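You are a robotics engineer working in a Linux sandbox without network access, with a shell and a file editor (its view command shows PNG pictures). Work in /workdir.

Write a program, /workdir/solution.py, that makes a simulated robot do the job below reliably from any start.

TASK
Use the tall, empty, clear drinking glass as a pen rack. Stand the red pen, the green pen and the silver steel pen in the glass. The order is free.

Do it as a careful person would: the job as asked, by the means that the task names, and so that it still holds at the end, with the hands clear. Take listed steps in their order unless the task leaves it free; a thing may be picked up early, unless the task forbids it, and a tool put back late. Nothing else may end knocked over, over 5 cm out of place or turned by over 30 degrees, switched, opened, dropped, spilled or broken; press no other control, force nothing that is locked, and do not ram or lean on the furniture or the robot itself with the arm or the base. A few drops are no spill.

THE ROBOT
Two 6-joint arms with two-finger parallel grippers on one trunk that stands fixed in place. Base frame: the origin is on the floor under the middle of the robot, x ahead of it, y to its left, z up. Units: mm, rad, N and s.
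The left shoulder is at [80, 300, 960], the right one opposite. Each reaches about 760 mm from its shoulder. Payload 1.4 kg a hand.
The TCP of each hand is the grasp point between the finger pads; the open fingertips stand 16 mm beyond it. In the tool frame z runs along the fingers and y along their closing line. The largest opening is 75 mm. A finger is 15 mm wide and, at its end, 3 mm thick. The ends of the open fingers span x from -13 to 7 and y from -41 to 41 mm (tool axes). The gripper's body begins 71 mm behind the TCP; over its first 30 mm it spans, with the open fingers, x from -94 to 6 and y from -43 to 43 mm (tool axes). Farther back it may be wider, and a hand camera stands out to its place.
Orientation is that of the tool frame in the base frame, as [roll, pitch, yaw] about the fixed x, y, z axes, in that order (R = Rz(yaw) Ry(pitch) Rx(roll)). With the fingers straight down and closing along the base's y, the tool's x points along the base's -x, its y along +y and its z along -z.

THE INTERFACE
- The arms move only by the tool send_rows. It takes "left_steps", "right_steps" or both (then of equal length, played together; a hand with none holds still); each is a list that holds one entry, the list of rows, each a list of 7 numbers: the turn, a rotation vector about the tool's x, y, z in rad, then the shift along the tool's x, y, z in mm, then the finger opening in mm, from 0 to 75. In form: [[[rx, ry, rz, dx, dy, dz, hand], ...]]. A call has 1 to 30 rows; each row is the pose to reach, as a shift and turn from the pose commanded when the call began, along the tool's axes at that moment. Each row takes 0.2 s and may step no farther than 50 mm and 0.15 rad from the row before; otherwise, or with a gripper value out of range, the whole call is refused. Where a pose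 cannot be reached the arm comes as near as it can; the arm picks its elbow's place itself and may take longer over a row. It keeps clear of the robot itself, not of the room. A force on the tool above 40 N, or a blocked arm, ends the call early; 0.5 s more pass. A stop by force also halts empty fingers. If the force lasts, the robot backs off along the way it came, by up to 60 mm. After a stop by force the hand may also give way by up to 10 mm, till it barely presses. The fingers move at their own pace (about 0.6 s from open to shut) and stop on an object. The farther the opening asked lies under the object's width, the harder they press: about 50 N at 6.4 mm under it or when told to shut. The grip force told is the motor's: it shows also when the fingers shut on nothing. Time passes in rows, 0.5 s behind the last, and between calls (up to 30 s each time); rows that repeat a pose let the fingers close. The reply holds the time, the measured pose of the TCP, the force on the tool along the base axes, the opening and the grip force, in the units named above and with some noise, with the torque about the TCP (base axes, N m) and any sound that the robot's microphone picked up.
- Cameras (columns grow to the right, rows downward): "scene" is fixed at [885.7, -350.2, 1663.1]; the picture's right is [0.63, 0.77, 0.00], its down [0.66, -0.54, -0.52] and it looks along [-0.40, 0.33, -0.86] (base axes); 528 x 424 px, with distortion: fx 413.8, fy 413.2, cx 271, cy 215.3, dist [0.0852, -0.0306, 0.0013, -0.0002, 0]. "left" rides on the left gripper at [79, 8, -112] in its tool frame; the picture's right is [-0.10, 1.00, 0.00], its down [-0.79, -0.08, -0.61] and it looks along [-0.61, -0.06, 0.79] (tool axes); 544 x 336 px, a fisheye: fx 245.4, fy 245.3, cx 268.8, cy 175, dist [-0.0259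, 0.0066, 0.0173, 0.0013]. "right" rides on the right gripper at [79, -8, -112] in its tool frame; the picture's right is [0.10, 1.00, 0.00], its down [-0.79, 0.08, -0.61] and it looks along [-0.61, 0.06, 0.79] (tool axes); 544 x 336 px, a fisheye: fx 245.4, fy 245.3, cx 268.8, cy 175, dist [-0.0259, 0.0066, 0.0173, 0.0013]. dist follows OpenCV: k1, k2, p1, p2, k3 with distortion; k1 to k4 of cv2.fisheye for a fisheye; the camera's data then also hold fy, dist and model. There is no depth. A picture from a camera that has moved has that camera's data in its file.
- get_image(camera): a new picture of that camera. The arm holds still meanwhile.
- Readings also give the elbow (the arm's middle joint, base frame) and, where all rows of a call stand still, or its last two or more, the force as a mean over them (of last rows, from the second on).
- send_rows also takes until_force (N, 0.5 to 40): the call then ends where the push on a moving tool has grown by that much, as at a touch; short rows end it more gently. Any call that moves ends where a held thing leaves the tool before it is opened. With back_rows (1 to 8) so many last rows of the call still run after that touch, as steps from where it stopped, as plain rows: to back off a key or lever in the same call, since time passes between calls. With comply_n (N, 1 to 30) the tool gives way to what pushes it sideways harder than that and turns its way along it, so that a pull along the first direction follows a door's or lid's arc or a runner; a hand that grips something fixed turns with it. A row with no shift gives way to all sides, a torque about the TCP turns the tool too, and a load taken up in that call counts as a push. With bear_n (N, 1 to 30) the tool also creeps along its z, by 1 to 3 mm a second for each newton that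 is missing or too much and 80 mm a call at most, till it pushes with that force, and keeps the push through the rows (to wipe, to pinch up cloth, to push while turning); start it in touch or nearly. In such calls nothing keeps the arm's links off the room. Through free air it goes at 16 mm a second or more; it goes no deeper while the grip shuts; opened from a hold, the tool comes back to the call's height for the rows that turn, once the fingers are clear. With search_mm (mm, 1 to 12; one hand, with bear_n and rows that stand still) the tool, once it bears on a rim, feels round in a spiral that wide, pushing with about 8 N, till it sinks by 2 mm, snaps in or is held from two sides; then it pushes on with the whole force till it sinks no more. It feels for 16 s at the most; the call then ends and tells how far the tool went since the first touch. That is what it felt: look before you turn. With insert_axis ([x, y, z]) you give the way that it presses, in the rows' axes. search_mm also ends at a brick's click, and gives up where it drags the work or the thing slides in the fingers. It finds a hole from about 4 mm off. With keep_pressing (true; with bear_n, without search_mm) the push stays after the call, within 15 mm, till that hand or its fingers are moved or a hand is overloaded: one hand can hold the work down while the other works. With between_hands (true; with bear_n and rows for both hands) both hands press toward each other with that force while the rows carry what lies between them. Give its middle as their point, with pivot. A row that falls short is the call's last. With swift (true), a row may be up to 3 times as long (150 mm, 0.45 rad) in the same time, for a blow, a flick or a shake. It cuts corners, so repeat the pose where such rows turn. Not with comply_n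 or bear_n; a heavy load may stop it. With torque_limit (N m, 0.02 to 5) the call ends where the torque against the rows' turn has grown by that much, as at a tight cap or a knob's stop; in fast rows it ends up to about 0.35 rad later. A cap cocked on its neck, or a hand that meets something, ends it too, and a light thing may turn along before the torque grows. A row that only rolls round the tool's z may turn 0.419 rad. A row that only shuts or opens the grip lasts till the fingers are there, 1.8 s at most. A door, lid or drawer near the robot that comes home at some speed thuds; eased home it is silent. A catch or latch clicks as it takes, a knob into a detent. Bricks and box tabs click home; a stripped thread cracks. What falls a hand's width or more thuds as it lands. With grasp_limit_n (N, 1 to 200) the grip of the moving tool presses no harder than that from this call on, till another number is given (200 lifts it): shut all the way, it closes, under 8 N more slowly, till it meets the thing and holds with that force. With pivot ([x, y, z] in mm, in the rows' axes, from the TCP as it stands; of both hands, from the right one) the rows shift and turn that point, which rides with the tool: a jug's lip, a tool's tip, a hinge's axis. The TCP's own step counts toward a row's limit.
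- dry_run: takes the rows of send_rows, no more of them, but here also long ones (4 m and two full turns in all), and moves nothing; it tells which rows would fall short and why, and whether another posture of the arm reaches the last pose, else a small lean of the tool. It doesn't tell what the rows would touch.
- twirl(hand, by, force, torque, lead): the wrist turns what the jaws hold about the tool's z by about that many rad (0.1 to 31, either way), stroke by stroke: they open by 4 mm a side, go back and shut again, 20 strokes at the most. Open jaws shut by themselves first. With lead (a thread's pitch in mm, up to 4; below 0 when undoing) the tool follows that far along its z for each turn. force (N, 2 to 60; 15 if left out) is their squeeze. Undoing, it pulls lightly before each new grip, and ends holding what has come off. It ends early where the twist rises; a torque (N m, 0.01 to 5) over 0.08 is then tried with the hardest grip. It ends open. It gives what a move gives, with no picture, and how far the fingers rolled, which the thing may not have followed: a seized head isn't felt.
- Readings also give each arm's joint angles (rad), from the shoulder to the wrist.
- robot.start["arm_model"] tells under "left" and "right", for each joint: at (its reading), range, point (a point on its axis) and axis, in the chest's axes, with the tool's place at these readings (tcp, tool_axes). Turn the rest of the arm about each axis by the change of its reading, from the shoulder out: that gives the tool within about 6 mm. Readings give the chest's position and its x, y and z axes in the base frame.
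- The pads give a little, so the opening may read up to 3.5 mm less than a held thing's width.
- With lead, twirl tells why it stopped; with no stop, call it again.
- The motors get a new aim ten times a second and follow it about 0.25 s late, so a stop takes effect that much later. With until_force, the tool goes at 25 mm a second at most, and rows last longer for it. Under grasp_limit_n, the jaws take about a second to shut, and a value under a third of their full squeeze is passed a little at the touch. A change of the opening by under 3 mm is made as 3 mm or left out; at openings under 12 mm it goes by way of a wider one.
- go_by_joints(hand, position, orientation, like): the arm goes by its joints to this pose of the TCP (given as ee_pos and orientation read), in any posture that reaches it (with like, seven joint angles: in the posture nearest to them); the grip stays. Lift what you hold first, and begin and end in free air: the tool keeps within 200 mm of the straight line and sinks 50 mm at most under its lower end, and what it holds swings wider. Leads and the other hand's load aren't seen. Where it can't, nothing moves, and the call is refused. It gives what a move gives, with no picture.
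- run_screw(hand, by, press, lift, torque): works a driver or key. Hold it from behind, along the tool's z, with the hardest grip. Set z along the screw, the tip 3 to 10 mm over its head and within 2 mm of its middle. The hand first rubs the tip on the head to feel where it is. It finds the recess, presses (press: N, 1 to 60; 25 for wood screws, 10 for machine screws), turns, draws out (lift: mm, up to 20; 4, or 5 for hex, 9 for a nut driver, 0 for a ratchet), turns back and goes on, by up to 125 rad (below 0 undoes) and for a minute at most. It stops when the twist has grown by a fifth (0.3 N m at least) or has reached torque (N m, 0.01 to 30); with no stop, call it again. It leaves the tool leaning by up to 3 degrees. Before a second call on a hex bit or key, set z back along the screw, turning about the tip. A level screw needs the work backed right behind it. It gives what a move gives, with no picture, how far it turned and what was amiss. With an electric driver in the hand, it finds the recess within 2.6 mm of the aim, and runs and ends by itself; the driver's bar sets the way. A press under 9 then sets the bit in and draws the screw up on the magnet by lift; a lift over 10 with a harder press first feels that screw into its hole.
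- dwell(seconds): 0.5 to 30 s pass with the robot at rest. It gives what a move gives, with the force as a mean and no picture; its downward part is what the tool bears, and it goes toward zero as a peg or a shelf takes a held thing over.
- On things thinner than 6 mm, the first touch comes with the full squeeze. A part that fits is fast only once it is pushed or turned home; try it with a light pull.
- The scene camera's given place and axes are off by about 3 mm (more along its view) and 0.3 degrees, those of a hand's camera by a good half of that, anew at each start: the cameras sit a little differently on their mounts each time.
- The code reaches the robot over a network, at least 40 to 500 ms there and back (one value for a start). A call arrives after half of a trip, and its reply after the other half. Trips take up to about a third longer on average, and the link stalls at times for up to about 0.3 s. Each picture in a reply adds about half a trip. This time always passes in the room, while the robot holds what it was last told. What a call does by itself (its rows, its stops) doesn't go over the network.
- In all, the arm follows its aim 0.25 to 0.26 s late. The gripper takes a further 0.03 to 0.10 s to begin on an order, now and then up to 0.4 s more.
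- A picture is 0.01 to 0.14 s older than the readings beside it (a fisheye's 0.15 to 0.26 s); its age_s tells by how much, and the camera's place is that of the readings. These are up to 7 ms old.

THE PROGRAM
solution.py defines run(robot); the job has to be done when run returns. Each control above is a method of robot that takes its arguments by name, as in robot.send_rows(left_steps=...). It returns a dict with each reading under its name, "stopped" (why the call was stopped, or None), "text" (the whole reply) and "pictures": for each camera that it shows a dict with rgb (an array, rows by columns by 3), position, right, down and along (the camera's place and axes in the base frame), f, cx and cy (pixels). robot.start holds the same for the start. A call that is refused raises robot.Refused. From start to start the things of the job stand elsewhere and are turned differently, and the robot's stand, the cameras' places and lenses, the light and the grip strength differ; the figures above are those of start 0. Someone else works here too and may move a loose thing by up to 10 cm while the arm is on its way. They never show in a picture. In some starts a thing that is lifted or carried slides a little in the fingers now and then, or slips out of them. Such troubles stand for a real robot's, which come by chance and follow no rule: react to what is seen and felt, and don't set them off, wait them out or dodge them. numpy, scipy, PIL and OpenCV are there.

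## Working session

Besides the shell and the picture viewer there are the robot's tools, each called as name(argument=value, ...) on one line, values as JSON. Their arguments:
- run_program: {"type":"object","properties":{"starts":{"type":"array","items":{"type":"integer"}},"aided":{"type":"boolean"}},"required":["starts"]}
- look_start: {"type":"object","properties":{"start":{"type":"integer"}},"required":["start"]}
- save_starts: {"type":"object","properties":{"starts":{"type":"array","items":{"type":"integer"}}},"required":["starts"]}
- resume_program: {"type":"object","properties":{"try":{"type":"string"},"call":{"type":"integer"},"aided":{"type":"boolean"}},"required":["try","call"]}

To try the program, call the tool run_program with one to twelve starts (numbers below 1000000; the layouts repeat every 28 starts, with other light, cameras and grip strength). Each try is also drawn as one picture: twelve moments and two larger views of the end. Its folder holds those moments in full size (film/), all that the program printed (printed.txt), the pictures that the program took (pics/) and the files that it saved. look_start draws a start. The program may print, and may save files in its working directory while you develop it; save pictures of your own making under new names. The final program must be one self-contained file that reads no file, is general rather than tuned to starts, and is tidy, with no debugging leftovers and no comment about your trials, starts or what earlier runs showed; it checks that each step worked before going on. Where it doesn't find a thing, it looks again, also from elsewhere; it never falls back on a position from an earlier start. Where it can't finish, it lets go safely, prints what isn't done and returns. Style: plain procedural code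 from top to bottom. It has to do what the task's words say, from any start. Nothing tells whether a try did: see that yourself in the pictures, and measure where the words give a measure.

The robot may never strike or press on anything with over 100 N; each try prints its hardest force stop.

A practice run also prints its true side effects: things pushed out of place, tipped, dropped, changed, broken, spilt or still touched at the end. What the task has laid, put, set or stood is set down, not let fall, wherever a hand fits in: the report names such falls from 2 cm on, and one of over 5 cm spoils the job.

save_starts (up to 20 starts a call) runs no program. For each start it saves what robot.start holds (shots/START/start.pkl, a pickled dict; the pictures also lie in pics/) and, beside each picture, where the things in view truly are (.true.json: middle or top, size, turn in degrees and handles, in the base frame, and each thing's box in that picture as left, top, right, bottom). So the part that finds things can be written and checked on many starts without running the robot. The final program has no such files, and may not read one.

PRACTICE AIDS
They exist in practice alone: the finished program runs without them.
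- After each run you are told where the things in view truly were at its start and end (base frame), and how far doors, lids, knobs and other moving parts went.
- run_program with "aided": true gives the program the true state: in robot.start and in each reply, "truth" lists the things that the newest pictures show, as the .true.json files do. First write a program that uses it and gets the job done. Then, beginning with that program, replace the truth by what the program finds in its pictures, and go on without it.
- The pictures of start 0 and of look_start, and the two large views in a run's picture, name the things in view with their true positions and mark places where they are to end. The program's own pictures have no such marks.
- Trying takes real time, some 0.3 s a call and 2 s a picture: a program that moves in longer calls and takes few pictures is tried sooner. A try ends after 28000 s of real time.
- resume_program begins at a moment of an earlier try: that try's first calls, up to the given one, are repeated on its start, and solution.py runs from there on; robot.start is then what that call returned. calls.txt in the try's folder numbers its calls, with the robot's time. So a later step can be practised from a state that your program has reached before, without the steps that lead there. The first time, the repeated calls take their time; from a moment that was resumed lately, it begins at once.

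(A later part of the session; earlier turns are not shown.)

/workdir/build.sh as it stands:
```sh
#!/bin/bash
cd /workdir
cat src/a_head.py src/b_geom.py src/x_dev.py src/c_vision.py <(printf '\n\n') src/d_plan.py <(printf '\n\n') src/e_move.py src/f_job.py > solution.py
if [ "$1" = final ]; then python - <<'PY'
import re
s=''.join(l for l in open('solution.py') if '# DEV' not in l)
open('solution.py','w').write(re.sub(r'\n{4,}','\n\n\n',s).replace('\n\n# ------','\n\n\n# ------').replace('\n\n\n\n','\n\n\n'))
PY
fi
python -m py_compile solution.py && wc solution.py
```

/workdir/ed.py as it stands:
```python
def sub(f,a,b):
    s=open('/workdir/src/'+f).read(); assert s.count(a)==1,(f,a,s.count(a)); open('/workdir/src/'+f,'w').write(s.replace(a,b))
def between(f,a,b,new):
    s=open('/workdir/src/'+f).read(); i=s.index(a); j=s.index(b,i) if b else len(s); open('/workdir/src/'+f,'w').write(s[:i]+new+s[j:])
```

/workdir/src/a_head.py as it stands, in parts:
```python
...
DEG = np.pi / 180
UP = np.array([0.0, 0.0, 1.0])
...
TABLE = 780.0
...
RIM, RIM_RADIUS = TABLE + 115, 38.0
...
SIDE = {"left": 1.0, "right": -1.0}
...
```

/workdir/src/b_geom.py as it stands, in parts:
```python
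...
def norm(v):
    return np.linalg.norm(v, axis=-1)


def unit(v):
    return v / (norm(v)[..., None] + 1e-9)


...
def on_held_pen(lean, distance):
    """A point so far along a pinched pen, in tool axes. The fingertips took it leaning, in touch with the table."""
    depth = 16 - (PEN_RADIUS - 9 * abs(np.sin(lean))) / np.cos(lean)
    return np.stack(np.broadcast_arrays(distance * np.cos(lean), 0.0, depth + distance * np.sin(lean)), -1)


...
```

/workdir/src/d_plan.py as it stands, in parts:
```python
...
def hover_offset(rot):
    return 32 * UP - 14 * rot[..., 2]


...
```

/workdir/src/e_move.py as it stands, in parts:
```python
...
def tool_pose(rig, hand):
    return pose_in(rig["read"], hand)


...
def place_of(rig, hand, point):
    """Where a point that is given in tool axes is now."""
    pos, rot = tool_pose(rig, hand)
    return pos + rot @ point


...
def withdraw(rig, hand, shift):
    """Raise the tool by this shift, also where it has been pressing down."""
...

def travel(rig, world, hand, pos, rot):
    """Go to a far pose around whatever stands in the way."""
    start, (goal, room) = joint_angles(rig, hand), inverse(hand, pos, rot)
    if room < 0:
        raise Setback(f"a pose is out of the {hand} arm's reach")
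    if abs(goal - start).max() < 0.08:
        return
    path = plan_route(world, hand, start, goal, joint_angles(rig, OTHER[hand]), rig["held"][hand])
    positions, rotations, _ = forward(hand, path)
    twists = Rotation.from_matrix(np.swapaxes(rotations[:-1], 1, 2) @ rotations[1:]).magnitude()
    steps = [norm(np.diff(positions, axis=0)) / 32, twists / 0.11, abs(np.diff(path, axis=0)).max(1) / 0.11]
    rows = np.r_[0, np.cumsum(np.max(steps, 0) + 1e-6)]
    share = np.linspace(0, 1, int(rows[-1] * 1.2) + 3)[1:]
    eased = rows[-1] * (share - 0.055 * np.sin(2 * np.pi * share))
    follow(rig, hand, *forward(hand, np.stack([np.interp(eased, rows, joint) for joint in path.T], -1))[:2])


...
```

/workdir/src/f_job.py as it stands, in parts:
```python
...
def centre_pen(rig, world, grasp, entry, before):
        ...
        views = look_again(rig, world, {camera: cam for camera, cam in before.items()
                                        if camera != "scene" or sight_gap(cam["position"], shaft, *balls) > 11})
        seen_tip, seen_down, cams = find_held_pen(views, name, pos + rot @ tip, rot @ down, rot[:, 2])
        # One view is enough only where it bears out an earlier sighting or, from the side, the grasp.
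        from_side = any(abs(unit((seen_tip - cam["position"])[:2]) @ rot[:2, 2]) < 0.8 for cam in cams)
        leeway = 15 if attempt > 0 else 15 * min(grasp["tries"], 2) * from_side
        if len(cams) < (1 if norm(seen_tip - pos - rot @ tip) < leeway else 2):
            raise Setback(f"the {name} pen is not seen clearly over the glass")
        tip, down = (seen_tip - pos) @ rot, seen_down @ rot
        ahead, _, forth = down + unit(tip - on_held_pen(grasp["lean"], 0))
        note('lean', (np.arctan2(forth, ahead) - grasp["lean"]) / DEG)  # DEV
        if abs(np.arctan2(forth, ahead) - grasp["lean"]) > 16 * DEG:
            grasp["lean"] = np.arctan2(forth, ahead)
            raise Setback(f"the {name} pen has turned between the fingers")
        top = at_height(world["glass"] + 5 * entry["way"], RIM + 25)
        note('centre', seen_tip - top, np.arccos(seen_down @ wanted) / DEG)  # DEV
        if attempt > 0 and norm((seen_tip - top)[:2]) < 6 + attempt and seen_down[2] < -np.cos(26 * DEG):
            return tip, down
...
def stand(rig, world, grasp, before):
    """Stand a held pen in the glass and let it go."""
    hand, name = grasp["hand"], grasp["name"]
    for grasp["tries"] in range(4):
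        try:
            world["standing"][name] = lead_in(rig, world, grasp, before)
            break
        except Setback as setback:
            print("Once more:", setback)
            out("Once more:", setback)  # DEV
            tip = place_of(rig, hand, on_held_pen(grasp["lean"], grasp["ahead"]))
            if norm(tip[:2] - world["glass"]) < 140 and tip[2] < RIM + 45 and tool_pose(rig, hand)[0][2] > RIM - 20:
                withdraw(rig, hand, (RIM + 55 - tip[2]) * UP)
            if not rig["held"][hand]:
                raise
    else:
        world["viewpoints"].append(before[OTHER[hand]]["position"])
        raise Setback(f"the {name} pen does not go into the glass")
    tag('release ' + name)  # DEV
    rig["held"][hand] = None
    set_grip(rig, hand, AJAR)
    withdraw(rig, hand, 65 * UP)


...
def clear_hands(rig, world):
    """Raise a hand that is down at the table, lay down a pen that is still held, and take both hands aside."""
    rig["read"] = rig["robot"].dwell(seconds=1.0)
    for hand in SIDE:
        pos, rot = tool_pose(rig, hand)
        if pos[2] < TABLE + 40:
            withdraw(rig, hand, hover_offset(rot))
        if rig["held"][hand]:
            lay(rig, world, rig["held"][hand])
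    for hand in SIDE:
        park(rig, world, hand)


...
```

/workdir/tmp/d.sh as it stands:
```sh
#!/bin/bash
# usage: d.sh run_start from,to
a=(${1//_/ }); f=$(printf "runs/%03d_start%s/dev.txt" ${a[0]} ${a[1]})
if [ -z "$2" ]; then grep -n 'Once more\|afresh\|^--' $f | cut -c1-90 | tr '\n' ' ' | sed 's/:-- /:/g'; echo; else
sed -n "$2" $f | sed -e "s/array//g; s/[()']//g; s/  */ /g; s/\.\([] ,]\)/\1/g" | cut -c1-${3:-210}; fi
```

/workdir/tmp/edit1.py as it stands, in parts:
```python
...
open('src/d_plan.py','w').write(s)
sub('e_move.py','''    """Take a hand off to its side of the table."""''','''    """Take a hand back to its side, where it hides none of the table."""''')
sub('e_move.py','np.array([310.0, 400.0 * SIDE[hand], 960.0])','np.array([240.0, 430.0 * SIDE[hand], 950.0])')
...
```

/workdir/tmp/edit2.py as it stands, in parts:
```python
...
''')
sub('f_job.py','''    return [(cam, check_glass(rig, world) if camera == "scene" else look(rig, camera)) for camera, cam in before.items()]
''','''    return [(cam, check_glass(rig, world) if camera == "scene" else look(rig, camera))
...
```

```bash
cd /workdir && python3 - <<'E'
import glob,re
H={'steel':[],'other':[]}
for d in sorted(glob.glob('runs/01[789]_*')+glob.glob('runs/02*_*')):
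    seq=[];name=None
    L=open(d+'/dev.txt').read().split('\n')
    for i,l in enumerate(L):
        if l.startswith('-- bottom'): name=l.split()[2]
        if l.strip().startswith('height'):
            h,lift=map(float,l.split()[1:3])
            t=None
            if 'pic' in L[i+1]:
                zs=[int(z) for n,z in re.findall(r"\('(pen|steel)', \[-?\d+, -?\d+, (\d+)\]",L[i+1]) if (n=='steel')==(name=='steel')]
                t=max(zs)-789-(62 if name=='steel' else 70)
            seq.append(f'{h:.0f}/{lift:.0f}'+(f'(true {t})' if t is not None else ''))
            if t is not None: H['steel' if name=='steel' else 'other'].append((h,t))
        if l.startswith('-- release') or 'afresh' in l:
            if len(seq)>1 or (seq and 'afresh' in l): print(d[5:],name,*seq,'' if 'release' in l else 'FAIL')
            seq=[]
import numpy as np
for k,v in H.items(): v=np.array(v); print(k,len(v),'true',np.percentile(v[:,1],[0,10,50,90,100]),'est-true',np.percentile(v[:,0]-v[:,1],[0,10,50,90,100]).round())
E
grep -h "side effects\|fell\|fall" runs/02*/printed.txt | sort | uniq -c | head
```

```text
017_start176 steel 24/12 26/12 25/12(true 28) 
017_start176 green 31/3 15/3(true 17) 
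018_start104 steel 46/8 55/8 FAIL
018_start104 steel 47/6 FAIL
018_start104 steel 120/2 FAIL
018_start104 steel 30/4 FAIL
018_start104 steel 33/4 48/4 24/4(true 15) 
018_start104 green 33/0 -4/0(true 0) 
018_start165 green 26/0 24/0 24/0(true 28) 
018_start167 steel 31/1 6/1(true 8) 
018_start48 steel 34/4 39/4 24/4(true 3) 
019_start104 green 23/0 29/0 3/0(true 0) 
019_start21 green 27/4 26/4 28/4(true 33) 
019_start21 steel 43/13 43/13 38/13 FAIL
019_start53 steel 33/4 5/4(true 6) 
019_start53 green 28/0 16/0(true 1) 
020_start116 green 27/5 16/5(true 3) 
020_start200 steel 23/14 25/14(true 13) 
020_start207 green 21/0 26/0(true 28) 
020_start21 green 25/4 4/4(true 8) 
020_start31 red 47/0 4/0(true 1) 
021_start210 green 26/2 54/2 22/2(true 19) 
021_start218 steel 23/0 37/12 34/12(true 28) 
021_start219 steel 34/13 7/13(true 11) 
steel 58 true [-1.   0.   8.  15.9 30. ] est-true [-10.  -5.  -1.   5.  21.]
other 113 true [-1.  0.  1.  8. 33.] est-true [-6. -3.  2.  9. 15.]
```

```bash
cd /workdir && cat > tmp/edit3.py <<'E'
import sys; sys.path.insert(0,'.')
from ed import *
sub('f_job.py','''            tip = place_of(rig, hand, on_held_pen(grasp["lean"], grasp["ahead"]))
            if norm(tip[:2] - world["glass"]) < 140 and tip[2] < RIM + 45 and tool_pose(rig, hand)[0][2] > RIM - 20:
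                withdraw(rig, hand, (RIM + 55 - tip[2]) * UP)
''','''            rise_clear(rig, world, hand)
''')
sub('f_job.py','''    """Raise a hand that is down at the table, lay down a pen that is still held, and take both hands aside."""
    rig["read"] = rig["robot"].dwell(seconds=1.0)
    for hand in SIDE:
        pos, rot = tool_pose(rig, hand)
        if pos[2] < TABLE + 40:
            withdraw(rig, hand, hover_offset(rot))
''','''    """Lay down a pen that is still held, and take both hands aside."""
    rig["read"] = rig["robot"].dwell(seconds=1.0)
    for hand in SIDE:
        rise_clear(rig, world, hand)
''')
sub('e_move.py','''def travel(rig''','''def rise_clear(rig, world, hand):
    """Raise a hand off the table, or straight out of the glass with any pen that it holds."""
    pos, rot = tool_pose(rig, hand)
    grasp = rig["held"][hand]
    tip = pos + rot @ on_held_pen(grasp["lean"], grasp["ahead"]) if grasp else pos
    if pos[2] < TABLE + 40:
        withdraw(rig, hand, hover_offset(rot))
    elif norm(tip[:2] - world["glass"]) < 140 and tip[2] < RIM + 45 and rot[2, 2] > -np.sin(60 * DEG):
        withdraw(rig, hand, (RIM + 55 - tip[2]) * UP)


def travel(rig''')
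E
python3 tmp/edit3.py; for s in 217 219; do grep "pic\|^   \(held\|height\|centre\)\|afresh\|Once\|^-- above" runs/021_start$s/dev.txt | sed -e "s/array//g; s/[()']//g; s/  */ /g; s/pen, \[[-0-9, ]*\], [-0-9]*, [-0-9]* //g" | cut -c1-150 | awk '/above steel/{p=1} /above red/{p=0} p' | grep -v "pic.*scene" | head -40; done
```

```text
-- above steel
 pic 10 right drink, [775, 114, 838], 12, 0 steel, [749, 110, 1041], -22, 104
 held [0.62 0.63] [ -7.5 16.5 -28.5] [ 6.93 -3.52 0.91]
 centre [-10.04 -15.62 60.62] 7.77
 pic 12 right drink, [775, 114, 838], 12, 0 steel, [761, 125, 975], -22, 98
 held [0.6 0.73] [-12. 12. -9.] [-3.54 0.05 -0.42]
 centre [-15.37 -8.36 5.13] 2.2
 pic 13 right drink, [775, 114, 838], 12, 0 steel, [764, 136, 960], -23, 98
 held [0.67] [-6. 0. 1.5] [0. 0. 0.]
 centre [-13.69 2.91 -10.33] 2.95
 pic 14 right drink, [775, 114, 838], 12, 0 steel, [761, 137, 961], -24, 97
 held [0.69] [ 1.5 -1.5 -3. ] [0. 0. 0.]
 centre [-16.12 4.74 -5.35] 3.43
Once more: the steel pen does not come to the middle of the glass
-- above steel
 pic 17 right drink, [775, 114, 838], 12, 0 steel, [750, 114, 1052], -21, 106
 held [0.68 0.63] [ -9. 15. -31.5] [ 5.94 -2.3 0.88]
 centre [ -9.58 -13.37 73. ] 7.84
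 pic 19 right drink, [775, 114, 838], 12, 0 steel, [762, 122, 970], -27, 99
 held [0.52 0.66] [-9. 7.5 -9. ] [-1.96 2.39 -0.48]
 centre [-11.85 -6.1 1.47] 1.36
 pic 20 right drink, [775, 114, 838], 12, 0 steel, [768, 129, 972], -27, 100
 held [0.69] [-3. 0. 6.] [ 1.14 -1.16 0.17]
 centre [-2.87 0.52 -0.86] 0.89
 height 16.59 12.83
 pic 23 right drink, [775, 114, 838], 12, 0 steel, [772, 121, 844], -2, 104
 pic 25 left drink, [775, 114, 838], 12, 0 steel, [772, 121, 844], -2, 104
 pic 26 left drink, [775, 114, 838], 12, 0 steel, [772, 121, 844], -2, 104
 pic 28 right drink, [775, 114, 838], 12, 0 steel, [772, 121, 844], -2, 104
 pic 30 left drink, [775, 114, 838], 12, 0 steel, [772, 121, 844], -2, 104
 pic 31 left drink, [775, 114, 838], 12, 0 steel, [772, 121, 844], -2, 104
 pic 32 left drink, [775, 114, 838], 12, 0 steel, [772, 121, 844], -2, 104
-- above steel
 pic 7 right drink, [706, -42, 838], -72, 0 steel, [704, -37, 1016], 151, 97
 held [0.73 0.67] [ -9. 7.5 -19.5] [-5.85 -1.41 -0.24]
 centre [-10.31 -5.13 49.7 ] 5.97
 pic 9 right drink, [706, -42, 838], -72, 0 steel, [711, -32, 973], 168, 101
 held [0.34 0.6 ] [13.5 -7.5 15. ] [ 5.47 -3.81 0.76]
 centre [18.07 -1.88 -8.25] 6.73
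 pic 11 right drink, [706, -42, 838], -72, 0 steel, [701, -32, 984], -161, 94
 held [0.63 0.59] [-9. 7.5 -7.5] [-3.32 1.23 -0.31]
 centre [-12.04 -2.1 9.08] 4.06
 pic 13 right drink, [706, -42, 838], -72, 0 steel, [706, -34, 977], -176, 98
 held [0.48 0.65] [ 10.5 -10.5 9. ] [6.1 1.97 0.14]
 centre [12.52 1.89 -7.58] 5.89
Once more: the steel pen does not come to the middle of the glass
-- above steel
 pic 16 right drink, [706, -42, 838], -72, 0 steel, [704, -37, 1008], 145, 96
 held [0.6 0.62] [ -4.5 -1.5 -25.5] [ 3.32 8.7 -0.75]
 centre [-3.15 0.8 48.11] 8.87
 pic 18 right drink, [706, -42, 838], -72, 0 steel, [711, -29, 967], 108, 99
 held [0.49 0.47] [ 1.5 -7.5 0. ] [0. 0. 0.]
 centre [7.58 6.03 7.29] 1.46
 pic 20 right drink, [706, -42, 838], -72, 0 steel, [704, -34, 949], 104, 98
 held [0.4 0.53] [ 3. -3. 4.5] [ 1.12 1.32 -0.06]
 centre [ 2.58 0.68 -13.83] 1.94
 height 33.97 12.7
Once more: the steel pen is held up in the glass
-- above steel
 pic 23 right drink, [706, -42, 838], -72, 0 steel, [706, -32, 1019], 151, 97
 held [0.73 0.62] [ -6. 3. -16.5] [-4.13 -2.04 -0.08]
 centre [-5.01 -1.44 49.45] 4.37
 pic 25 right drink, [706, -42, 838], -72, 0 steel, [708, -32, 966], 174, 99
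 held [0.43 0.65] [ 10.5 -10.5 9. ] [6.05 1.95 0.16]
 centre [ 14.53 4.19 -12.46] 6.01
 pic 27 right drink, [706, -42, 838], -72, 0 steel, [696, -36, 966], 144, 94
 held [0.57 0.41] [1.5 1.5 6. ] [ 5.88 4.34 -0.08]
 centre [ -1.14 -0.72 -18.36] 7.3
 height 7.42 12.7
 pic 30 right drink, [706, -41, 838], -73, 0 steel, [692, -28, 850], 142, 104
 pic 32 left drink, [706, -41, 838], -73, 0 steel, [692, -28, 850], 142, 104
 pic 33 left drink, [706, -41, 838], -73, 0 steel, [692, -28, 850], 142, 104
```

```bash
cd /workdir && cat > tmp/edit4.py <<'E'
import sys; sys.path.insert(0,'.')
from ed import *
sub('e_move.py',' and rot[2, 2] > -np.sin(60 * DEG):',':')
sub('f_job.py','''        tip, down = (seen_tip - pos) @ rot, seen_down @ rot
''','''        if attempt > 1:
            # The last moves were small, so the sighting before this one still counts.
            seen_tip, seen_down = (seen_tip + pos + rot @ tip) / 2, unit(seen_down + rot @ down)
        tip, down = (seen_tip - pos) @ rot, seen_down @ rot
''')
E
python3 tmp/edit4.py; ./build.sh
```

```text
 1399  9484 71218 solution.py
```

run_program(starts=[218,220,221,222,223,224,225,226,227,228,229,230], aided=true)

```text
start 218: the program ran to its end; ended at 288 s after 207 calls; force stops 0; side effects: none; picture: runs/022_start218/film.png
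truly, at the start (base frame, mm): pen middle [386.0, 121.0, 785.0], turned 113.0 degrees; drinking glass middle [672.0, -37.0, 838.0], turned -137.0 degrees; pen middle [475.0, -231.0, 785.0], turned -10.0 degrees; steel pen middle [407.0, -135.0, 785.0], turned -59.0 degrees; foil pouch middle [680.0, 280.0, 782.0], turned -95.0 degrees; water bottle middle [670.0, 150.0, 886.0], turned -90.0 degrees; foil pouch middle [680.0, 390.0, 782.0], turned -86.0 degrees; lid middle [670.0, 150.0, 990.0], turned -90.0 degrees; sponge middle [675.0, 515.0, 796.0]; beaker middle [820.0, 430.0, 841.0], turned -90.0 degrees
truly, at the end (base frame, mm): pen middle [677.0, -54.0, 854.0], turned 37.0 degrees; drinking glass middle [672.0, -37.0, 838.0], turned -137.0 degrees; pen middle [679.0, -30.0, 853.0], turned 75.0 degrees; steel pen middle [664.0, -28.0, 846.0], turned -171.0 degrees
truly, parts that move: sealer arm turns from 0 (shut) to 24 (open) degrees: -0 at the start, -0 to -0 on the way, -0 at the end
The steel pen stands in the glass.
The red pen stands in the glass.
The green pen stands in the glass.

start 220: the program ran to its end; ended at 399 s after 256 calls; force stops 0; side effects: none; picture: runs/022_start220/film.png
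truly, at the start (base frame, mm): pen middle [497.0, 275.0, 785.0], turned -8.0 degrees; drinking glass middle [561.0, 143.0, 838.0], turned 176.0 degrees; pen middle [525.0, -145.0, 785.0], turned 139.0 degrees; steel pen middle [376.0, 162.0, 785.0], turned 105.0 degrees; water bottle middle [670.0, 250.0, 886.0], turned -90.0 degrees; lid middle [670.0, 250.0, 990.0], turned -90.0 degrees; foil pouch middle [680.0, 380.0, 782.0], turned -95.0 degrees; foil pouch middle [680.0, 490.0, 782.0], turned -86.0 degrees; sponge middle [675.0, 615.0, 796.0]
truly, at the end (base frame, mm): pen middle [565.0, 164.0, 858.0], turned 70.0 degrees; drinking glass middle [560.0, 142.0, 838.0], turned 179.0 degrees; pen middle [557.0, 124.0, 857.0], turned -113.0 degrees; steel pen middle [569.0, 137.0, 845.0], turned 78.0 degrees
truly, parts that move: sealer arm turns from 0 (shut) to 24 (open) degrees: -0 at the start, -0 to -0 on the way, -0 at the end
The steel pen stands in the glass.
The red pen stands in the glass.
The green pen stands in the glass.

start 221: the program ran to its end; ended at 458 s after 276 calls; force stops 0; side effects: none; picture: runs/022_start221/film.png
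truly, at the start (base frame, mm): pen middle [579.0, 195.0, 785.0], turned -65.0 degrees; drinking glass middle [624.0, 63.0, 838.0], turned -99.0 degrees; pen middle [651.0, -118.0, 785.0], turned 148.0 degrees; steel pen middle [454.0, 91.0, 785.0], turned 116.0 degrees; water bottle middle [720.0, 200.0, 886.0], turned -90.0 degrees; foil pouch middle [730.0, 330.0, 782.0], turned -95.0 degrees; lid middle [720.0, 200.0, 990.0], turned -90.0 degrees; foil pouch middle [730.0, 440.0, 782.0], turned -86.0 degrees; sponge middle [725.0, 565.0, 796.0]
truly, at the end (base frame, mm): pen middle [616.0, 53.0, 852.0], turned -2.0 degrees; drinking glass middle [623.0, 63.0, 838.0], turned -108.0 degrees; pen middle [602.0, 70.0, 859.0], turned 176.0 degrees; steel pen middle [624.0, 62.0, 845.0], turned -155.0 degrees
truly, parts that move: sealer arm turns from 0 (shut) to 24 (open) degrees: -0 at the start, -0 to -0 on the way, -0 at the end
Once more: the green pen is not seen clearly over the glass
The steel pen stands in the glass.
The red pen stands in the glass.
The green pen stands in the glass.

start 222: the program ran to its end; ended at 398 s after 300 calls; force stops 0; side effects: none; picture: runs/022_start222/film.png
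truly, at the start (base frame, mm): pen middle [494.0, 148.0, 785.0], turned -119.0 degrees; drinking glass middle [715.0, -20.0, 838.0], turned 50.0 degrees; pen middle [550.0, -210.0, 785.0], turned 55.0 degrees; steel pen middle [458.0, -22.0, 785.0], turned 26.0 degrees; foil pouch middle [730.0, 280.0, 782.0], turned -95.0 degrees; water bottle middle [720.0, 150.0, 886.0], turned -90.0 degrees; foil pouch middle [730.0, 390.0, 782.0], turned -86.0 degrees; lid middle [720.0, 150.0, 990.0], turned -90.0 degrees; sponge middle [725.0, 515.0, 796.0]
truly, at the end (base frame, mm): pen middle [700.0, -32.0, 858.0], turned 171.0 degrees; drinking glass middle [720.0, -25.0, 838.0], turned 44.0 degrees; pen middle [735.0, -46.0, 859.0], turned -36.0 degrees; steel pen middle [717.0, -20.0, 844.0], turned -4.0 degrees
truly, parts that move: sealer arm turns from 0 (shut) to 24 (open) degrees: -0 at the start, -0 to -0 on the way, -0 at the end
Once more: the green pen is held up in the glass
Once more: the green pen is held up in the glass
The steel pen stands in the glass.
The red pen stands in the glass.
The green pen stands in the glass.

start 223: the program ran to its end; ended at 539 s after 354 calls; force stops 0; side effects: none; picture: runs/022_start223/film.png
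truly, at the start (base frame, mm): pen middle [613.0, 194.0, 785.0], turned 140.0 degrees; drinking glass middle [702.0, 37.0, 838.0], turned -140.0 degrees; pen middle [609.0, -266.0, 785.0], turned 17.0 degrees; steel pen middle [474.0, 40.0, 785.0], turned 66.0 degrees; foil pouch middle [730.0, 280.0, 782.0], turned -95.0 degrees; water bottle middle [720.0, 150.0, 886.0], turned -90.0 degrees; foil pouch middle [730.0, 390.0, 782.0], turned -86.0 degrees; lid middle [720.0, 150.0, 990.0], turned -90.0 degrees; sponge middle [725.0, 515.0, 796.0]
truly, at the end (base frame, mm): pen middle [693.0, 41.0, 852.0], turned 23.0 degrees; drinking glass middle [701.0, 37.0, 838.0], turned -139.0 degrees; pen middle [716.0, 28.0, 856.0], turned 139.0 degrees; steel pen middle [703.0, 23.0, 845.0], turned 18.0 degrees
truly, parts that move: sealer arm turns from 0 (shut) to 24 (open) degrees: -0 at the start, -0 to -0 on the way, -0 at the end
Starting afresh: the pen has slipped out of the right hand
The steel pen stands in the glass.
The red pen stands in the glass.
The green pen stands in the glass.

start 224: the program ran to its end; ended at 655 s after 435 calls; force stops 0; side effects: none; picture: runs/022_start224/film.png
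truly, at the start (base frame, mm): pen middle [527.0, 192.0, 785.0], turned -155.0 degrees; drinking glass middle [778.0, -168.0, 838.0], turned -108.0 degrees; pen middle [643.0, -191.0, 785.0], turned 86.0 degrees; steel pen middle [537.0, 32.0, 785.0], turned 17.0 degrees; foil pouch middle [780.0, 280.0, 782.0], turned -95.0 degrees; water bottle middle [770.0, 150.0, 886.0], turned -90.0 degrees; foil pouch middle [780.0, 390.0, 782.0], turned -86.0 degrees; lid middle [770.0, 150.0, 990.0], turned -90.0 degrees; sponge middle [775.0, 515.0, 796.0]
truly, at the end (base frame, mm): pen middle [760.0, -165.0, 852.0], turned 53.0 degrees; drinking glass middle [775.0, -167.0, 838.0], turned -106.0 degrees; pen middle [772.0, -161.0, 852.0], turned -27.0 degrees; steel pen middle [766.0, -190.0, 850.0], turned -177.0 degrees
truly, parts that move: top bench pedestal drawer slides from 0 (shut) to 455 (open) mm: 0 at the start, 0 to 0 on the way, 0 at the end
Starting afresh: the steel pen is not under the hand
Once more: the steel pen is held up in the glass
Once more: the steel pen is held up in the glass
Once more: the green pen is held up in the glass
Once more: the green pen is held up in the glass
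The steel pen stands in the glass.
The red pen stands in the glass.
The green pen stands in the glass.

start 225: the program ran to its end; ended at 461 s after 312 calls; force stops 0; side effects: none; picture: runs/022_start225/film.png
truly, at the start (base frame, mm): pen middle [491.0, 247.0, 785.0], turned -158.0 degrees; drinking glass middle [702.0, 122.0, 838.0], turned 25.0 degrees; pen middle [581.0, -13.0, 785.0], turned -162.0 degrees; steel pen middle [467.0, 145.0, 785.0], turned -57.0 degrees; water bottle middle [720.0, 250.0, 886.0], turned -90.0 degrees; lid middle [720.0, 250.0, 990.0], turned -90.0 degrees; foil pouch middle [730.0, 380.0, 782.0], turned -95.0 degrees; foil pouch middle [730.0, 490.0, 782.0], turned -86.0 degrees
truly, at the end (base frame, mm): pen middle [706.0, 138.0, 856.0], turned -97.0 degrees; drinking glass middle [701.0, 122.0, 838.0], turned 25.0 degrees; pen middle [683.0, 126.0, 858.0], turned -2.0 degrees; steel pen middle [722.0, 116.0, 850.0], turned 156.0 degrees
truly, parts that move: top bench pedestal drawer slides from 0 (shut) to 455 (open) mm: 0 at the start, 0 to 0 on the way, 0 at the end; sealer arm turns from 0 (shut) to 24 (open) degrees: -0 at the start, -0 to -0 on the way, -0 at the end
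Starting afresh: the steel pen lies too far from where it was seen
Starting afresh: the right hand's camera does not show the glass
The steel pen stands in the glass.
The red pen stands in the glass.
The green pen stands in the glass.

start 226: the program ran to its end; ended at 480 s after 255 calls; force stops 0; side effects: none; picture: runs/022_start226/film.png
truly, at the start (base frame, mm): pen middle [367.0, 69.0, 785.0], turned 93.0 degrees; drinking glass middle [591.0, 42.0, 838.0], turned 91.0 degrees; pen middle [574.0, -183.0, 785.0], turned 67.0 degrees; steel pen middle [416.0, -130.0, 785.0], turned 82.0 degrees; water bottle middle [670.0, 200.0, 886.0], turned -90.0 degrees; foil pouch middle [680.0, 330.0, 782.0], turned -95.0 degrees; lid middle [670.0, 200.0, 990.0], turned -90.0 degrees; foil pouch middle [680.0, 440.0, 782.0], turned -86.0 degrees; sponge middle [675.0, 565.0, 796.0]
truly, at the end (base frame, mm): pen middle [582.0, 24.0, 859.0], turned 63.0 degrees; drinking glass middle [588.0, 44.0, 838.0], turned 95.0 degrees; pen middle [570.0, 50.0, 857.0], turned 11.0 degrees; steel pen middle [590.0, 48.0, 844.0], turned -51.0 degrees
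truly, parts that move: sealer arm turns from 0 (shut) to 24 (open) degrees: -0 at the start, -0 to -0 on the way, -0 at the end
Starting afresh: the steel pen lies too far from where it was seen
The steel pen stands in the glass.
The red pen stands in the glass.
The green pen stands in the glass.

start 227: the program ran to its end; ended at 441 s after 260 calls; force stops 0; side effects: none; picture: runs/022_start227/film.png
truly, at the start (base frame, mm): pen middle [642.0, 87.0, 785.0], turned 178.0 degrees; drinking glass middle [605.0, -7.0, 838.0], turned 37.0 degrees; pen middle [551.0, -197.0, 785.0], turned 83.0 degrees; steel pen middle [432.0, -39.0, 785.0], turned 65.0 degrees; water bottle middle [720.0, 200.0, 886.0], turned -90.0 degrees; foil pouch middle [730.0, 330.0, 782.0], turned -95.0 degrees; lid middle [720.0, 200.0, 990.0], turned -90.0 degrees; foil pouch middle [730.0, 440.0, 782.0], turned -86.0 degrees; sponge middle [725.0, 565.0, 796.0]
truly, at the end (base frame, mm): pen middle [607.0, 13.0, 857.0], turned -70.0 degrees; drinking glass middle [603.0, -7.0, 838.0], turned 34.0 degrees; pen middle [585.0, -7.0, 857.0], turned 4.0 degrees; steel pen middle [610.0, -26.0, 851.0], turned -60.0 degrees
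truly, parts that move: sealer arm turns from 0 (shut) to 24 (open) degrees: -0 at the start, -0 to -0 on the way, -0 at the end
The steel pen stands in the glass.
The red pen stands in the glass.
The green pen stands in the glass.

start 228: the program ran to its end; ended at 489 s after 369 calls; force stops 0; side effects: none; picture: runs/022_start228/film.png
truly, at the start (base frame, mm): pen middle [581.0, 303.0, 785.0], turned 141.0 degrees; drinking glass middle [773.0, 58.0, 838.0], turned -38.0 degrees; pen middle [660.0, -191.0, 785.0], turned 143.0 degrees; steel pen middle [536.0, -14.0, 785.0], turned 144.0 degrees
truly, at the end (base frame, mm): pen middle [788.0, 73.0, 855.0], turned 111.0 degrees; drinking glass middle [774.0, 59.0, 838.0], turned -40.0 degrees; pen middle [772.0, 58.0, 855.0], turned 24.0 degrees; steel pen middle [764.0, 60.0, 845.0], turned 127.0 degrees
truly, parts that move: sealer arm turns from 0 (shut) to 24 (open) degrees: -0 at the start, -0 to -0 on the way, -0 at the end; top bench pedestal drawer slides from 0 (shut) to 455 (open) mm: 0 at the start, 0 to 0 on the way, 0 at the end
Once more: the steel pen is not seen clearly over the glass
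Once more: the steel pen is held up in the glass
The steel pen stands in the glass.
The red pen stands in the glass.
The green pen stands in the glass.

start 229: the program ran to its end; ended at 447 s after 265 calls; force stops 0; side effects: none; picture: runs/022_start229/film.png
truly, at the start (base frame, mm): pen middle [469.0, 255.0, 785.0], turned 54.0 degrees; drinking glass middle [699.0, -48.0, 838.0], turned 155.0 degrees; pen middle [672.0, -205.0, 785.0], turned -14.0 degrees; steel pen middle [476.0, -116.0, 785.0], turned 110.0 degrees; water bottle middle [720.0, 200.0, 886.0], turned -90.0 degrees; foil pouch middle [730.0, 330.0, 782.0], turned -95.0 degrees; lid middle [720.0, 200.0, 990.0], turned -90.0 degrees; foil pouch middle [730.0, 440.0, 782.0], turned -86.0 degrees; sponge middle [725.0, 565.0, 796.0]
truly, at the end (base frame, mm): pen middle [681.0, -44.0, 857.0], turned -17.0 degrees; drinking glass middle [698.0, -48.0, 838.0], turned 154.0 degrees; pen middle [692.0, -54.0, 852.0], turned 0.0 degrees; steel pen middle [703.0, -27.0, 850.0], turned -112.0 degrees
truly, parts that move: sealer arm turns from 0 (shut) to 24 (open) degrees: -0 at the start, -0 to -0 on the way, -0 at the end
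Once more: the green pen is held up in the glass
The steel pen stands in the glass.
The red pen stands in the glass.
The green pen stands in the glass.

start 230: the program ran to its end; ended at 498 s after 311 calls; force stops 0; side effects: none; picture: runs/022_start230/film.png
truly, at the start (base frame, mm): pen middle [538.0, -19.0, 785.0], turned 117.0 degrees; drinking glass middle [672.0, -82.0, 838.0], turned -166.0 degrees; pen middle [566.0, -199.0, 785.0], turned -178.0 degrees; steel pen middle [389.0, -63.0, 785.0], turned 114.0 degrees; foil pouch middle [680.0, 280.0, 782.0], turned -95.0 degrees; water bottle middle [670.0, 150.0, 886.0], turned -90.0 degrees; foil pouch middle [680.0, 390.0, 782.0], turned -86.0 degrees; lid middle [670.0, 150.0, 990.0], turned -90.0 degrees; sponge middle [675.0, 515.0, 796.0]; beaker middle [820.0, 430.0, 841.0], turned -90.0 degrees; top bench pedestal drawer middle [573.0, 450.0, 503.0], slid to 0.0 (shut 0.0, open 455.0)
truly, at the end (base frame, mm): pen middle [660.0, -102.0, 858.0], turned 10.0 degrees; drinking glass middle [673.0, -85.0, 838.0], turned -171.0 degrees; pen middle [659.0, -70.0, 858.0], turned -28.0 degrees; steel pen middle [668.0, -89.0, 844.0], turned -32.0 degrees
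truly, parts that move: top bench pedestal drawer slides from 0 (shut) to 455 (open) mm: 0 at the start, 0 to 0 on the way, 0 at the end; sealer arm turns from 0 (shut) to 24 (open) degrees: -0 at the start, -0 to -0 on the way, -0 at the end
Once more: the steel pen is held up in the glass
Starting afresh: the green pen is not under the hand
The steel pen stands in the glass.
The red pen stands in the glass.
The green pen stands in the glass.
```

```bash
cd /workdir && wc -l solution.py && tmp/d.sh 22_225; grep -n "aimed\|afresh\|^-- watch\|pic" runs/022_start225/dev.txt | sed -e "s/array//g; s/[()']//g; s/  */ /g" | cut -c1-70 | awk '/-- watch/{p=1} p' | grep -B1 -A0 "aimed\|afresh" | head -50
```

```text
1399 solution.py
3:survey 11:watch 18:hover steel 28:Starting afresh: the steel pen lies too far from where it was seen 31:survey 39:hover steel 49:touch steel 63:shut steel 69:lay steel 85:survey 93:watch 100:hover steel 110:touch steel 125:shut steel 131:lifted 134:above steel 153:bottom steel 171:release steel 176:confirm steel 183:survey 191:watch 198:hover red 208:touch red 223:shut red 230:lifted 233:above red 250:bottom red 265:release red 270:confirm red 277:survey 285:hover green 295:touch green 309:shut green 316:lay green 332:survey 340:watch 359:Starting afresh: the right hand's camera does not show the glass 361:survey 369:watch 376:hover green 386:touch green 400:shut green 406:lifted 409:above green 427:bottom green 444:release green 449:confirm green 456:survey 
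15: pic 2 scene pen, [491, 247, 785], -158, 0 drink, [702, 122, 838], 
17: aimed [ 9. 9. 24.] 0.0 0.51 0.32
21: pic 3 left pen, [491, 247, 785], -158, 0 drink, [702, 122, 838], 2
28:Starting afresh: the steel pen lies too far from where it was seen
--
97: pic 9 scene pen, [491, 247, 785], -158, 0 drink, [702, 122, 838], 
99: aimed [ 6. 13. 24.] 2.0 0.45 0.28
--
195: pic 22 scene pen, [491, 247, 785], -158, 0 drink, [702, 122, 838]
197: aimed [ 8. 10. 24.] 0.0 0.4 0.28
--
344: pic 38 scene pen, [708, 139, 857], -109, 72 drink, [702, 123, 838
346: aimed [ 8. 8. 21.] -2.0 0.34 0.28
--
350: pic 40 scene pen, [708, 139, 857], -109, 72 drink, [702, 123, 838
352: aimed [ 5. 18. 17.] -2.0 0.39 0.36
--
356: pic 42 scene pen, [708, 139, 857], -109, 72 drink, [702, 123, 838
358: aimed [40. -1. 41.] 2.0 0.29 0.29
359:Starting afresh: the right hands camera does not show the glass
--
373: pic 45 scene pen, [708, 139, 857], -109, 72 drink, [702, 123, 838
375: aimed [ 4. 21. 17.] 0.0 0.4 0.33
```

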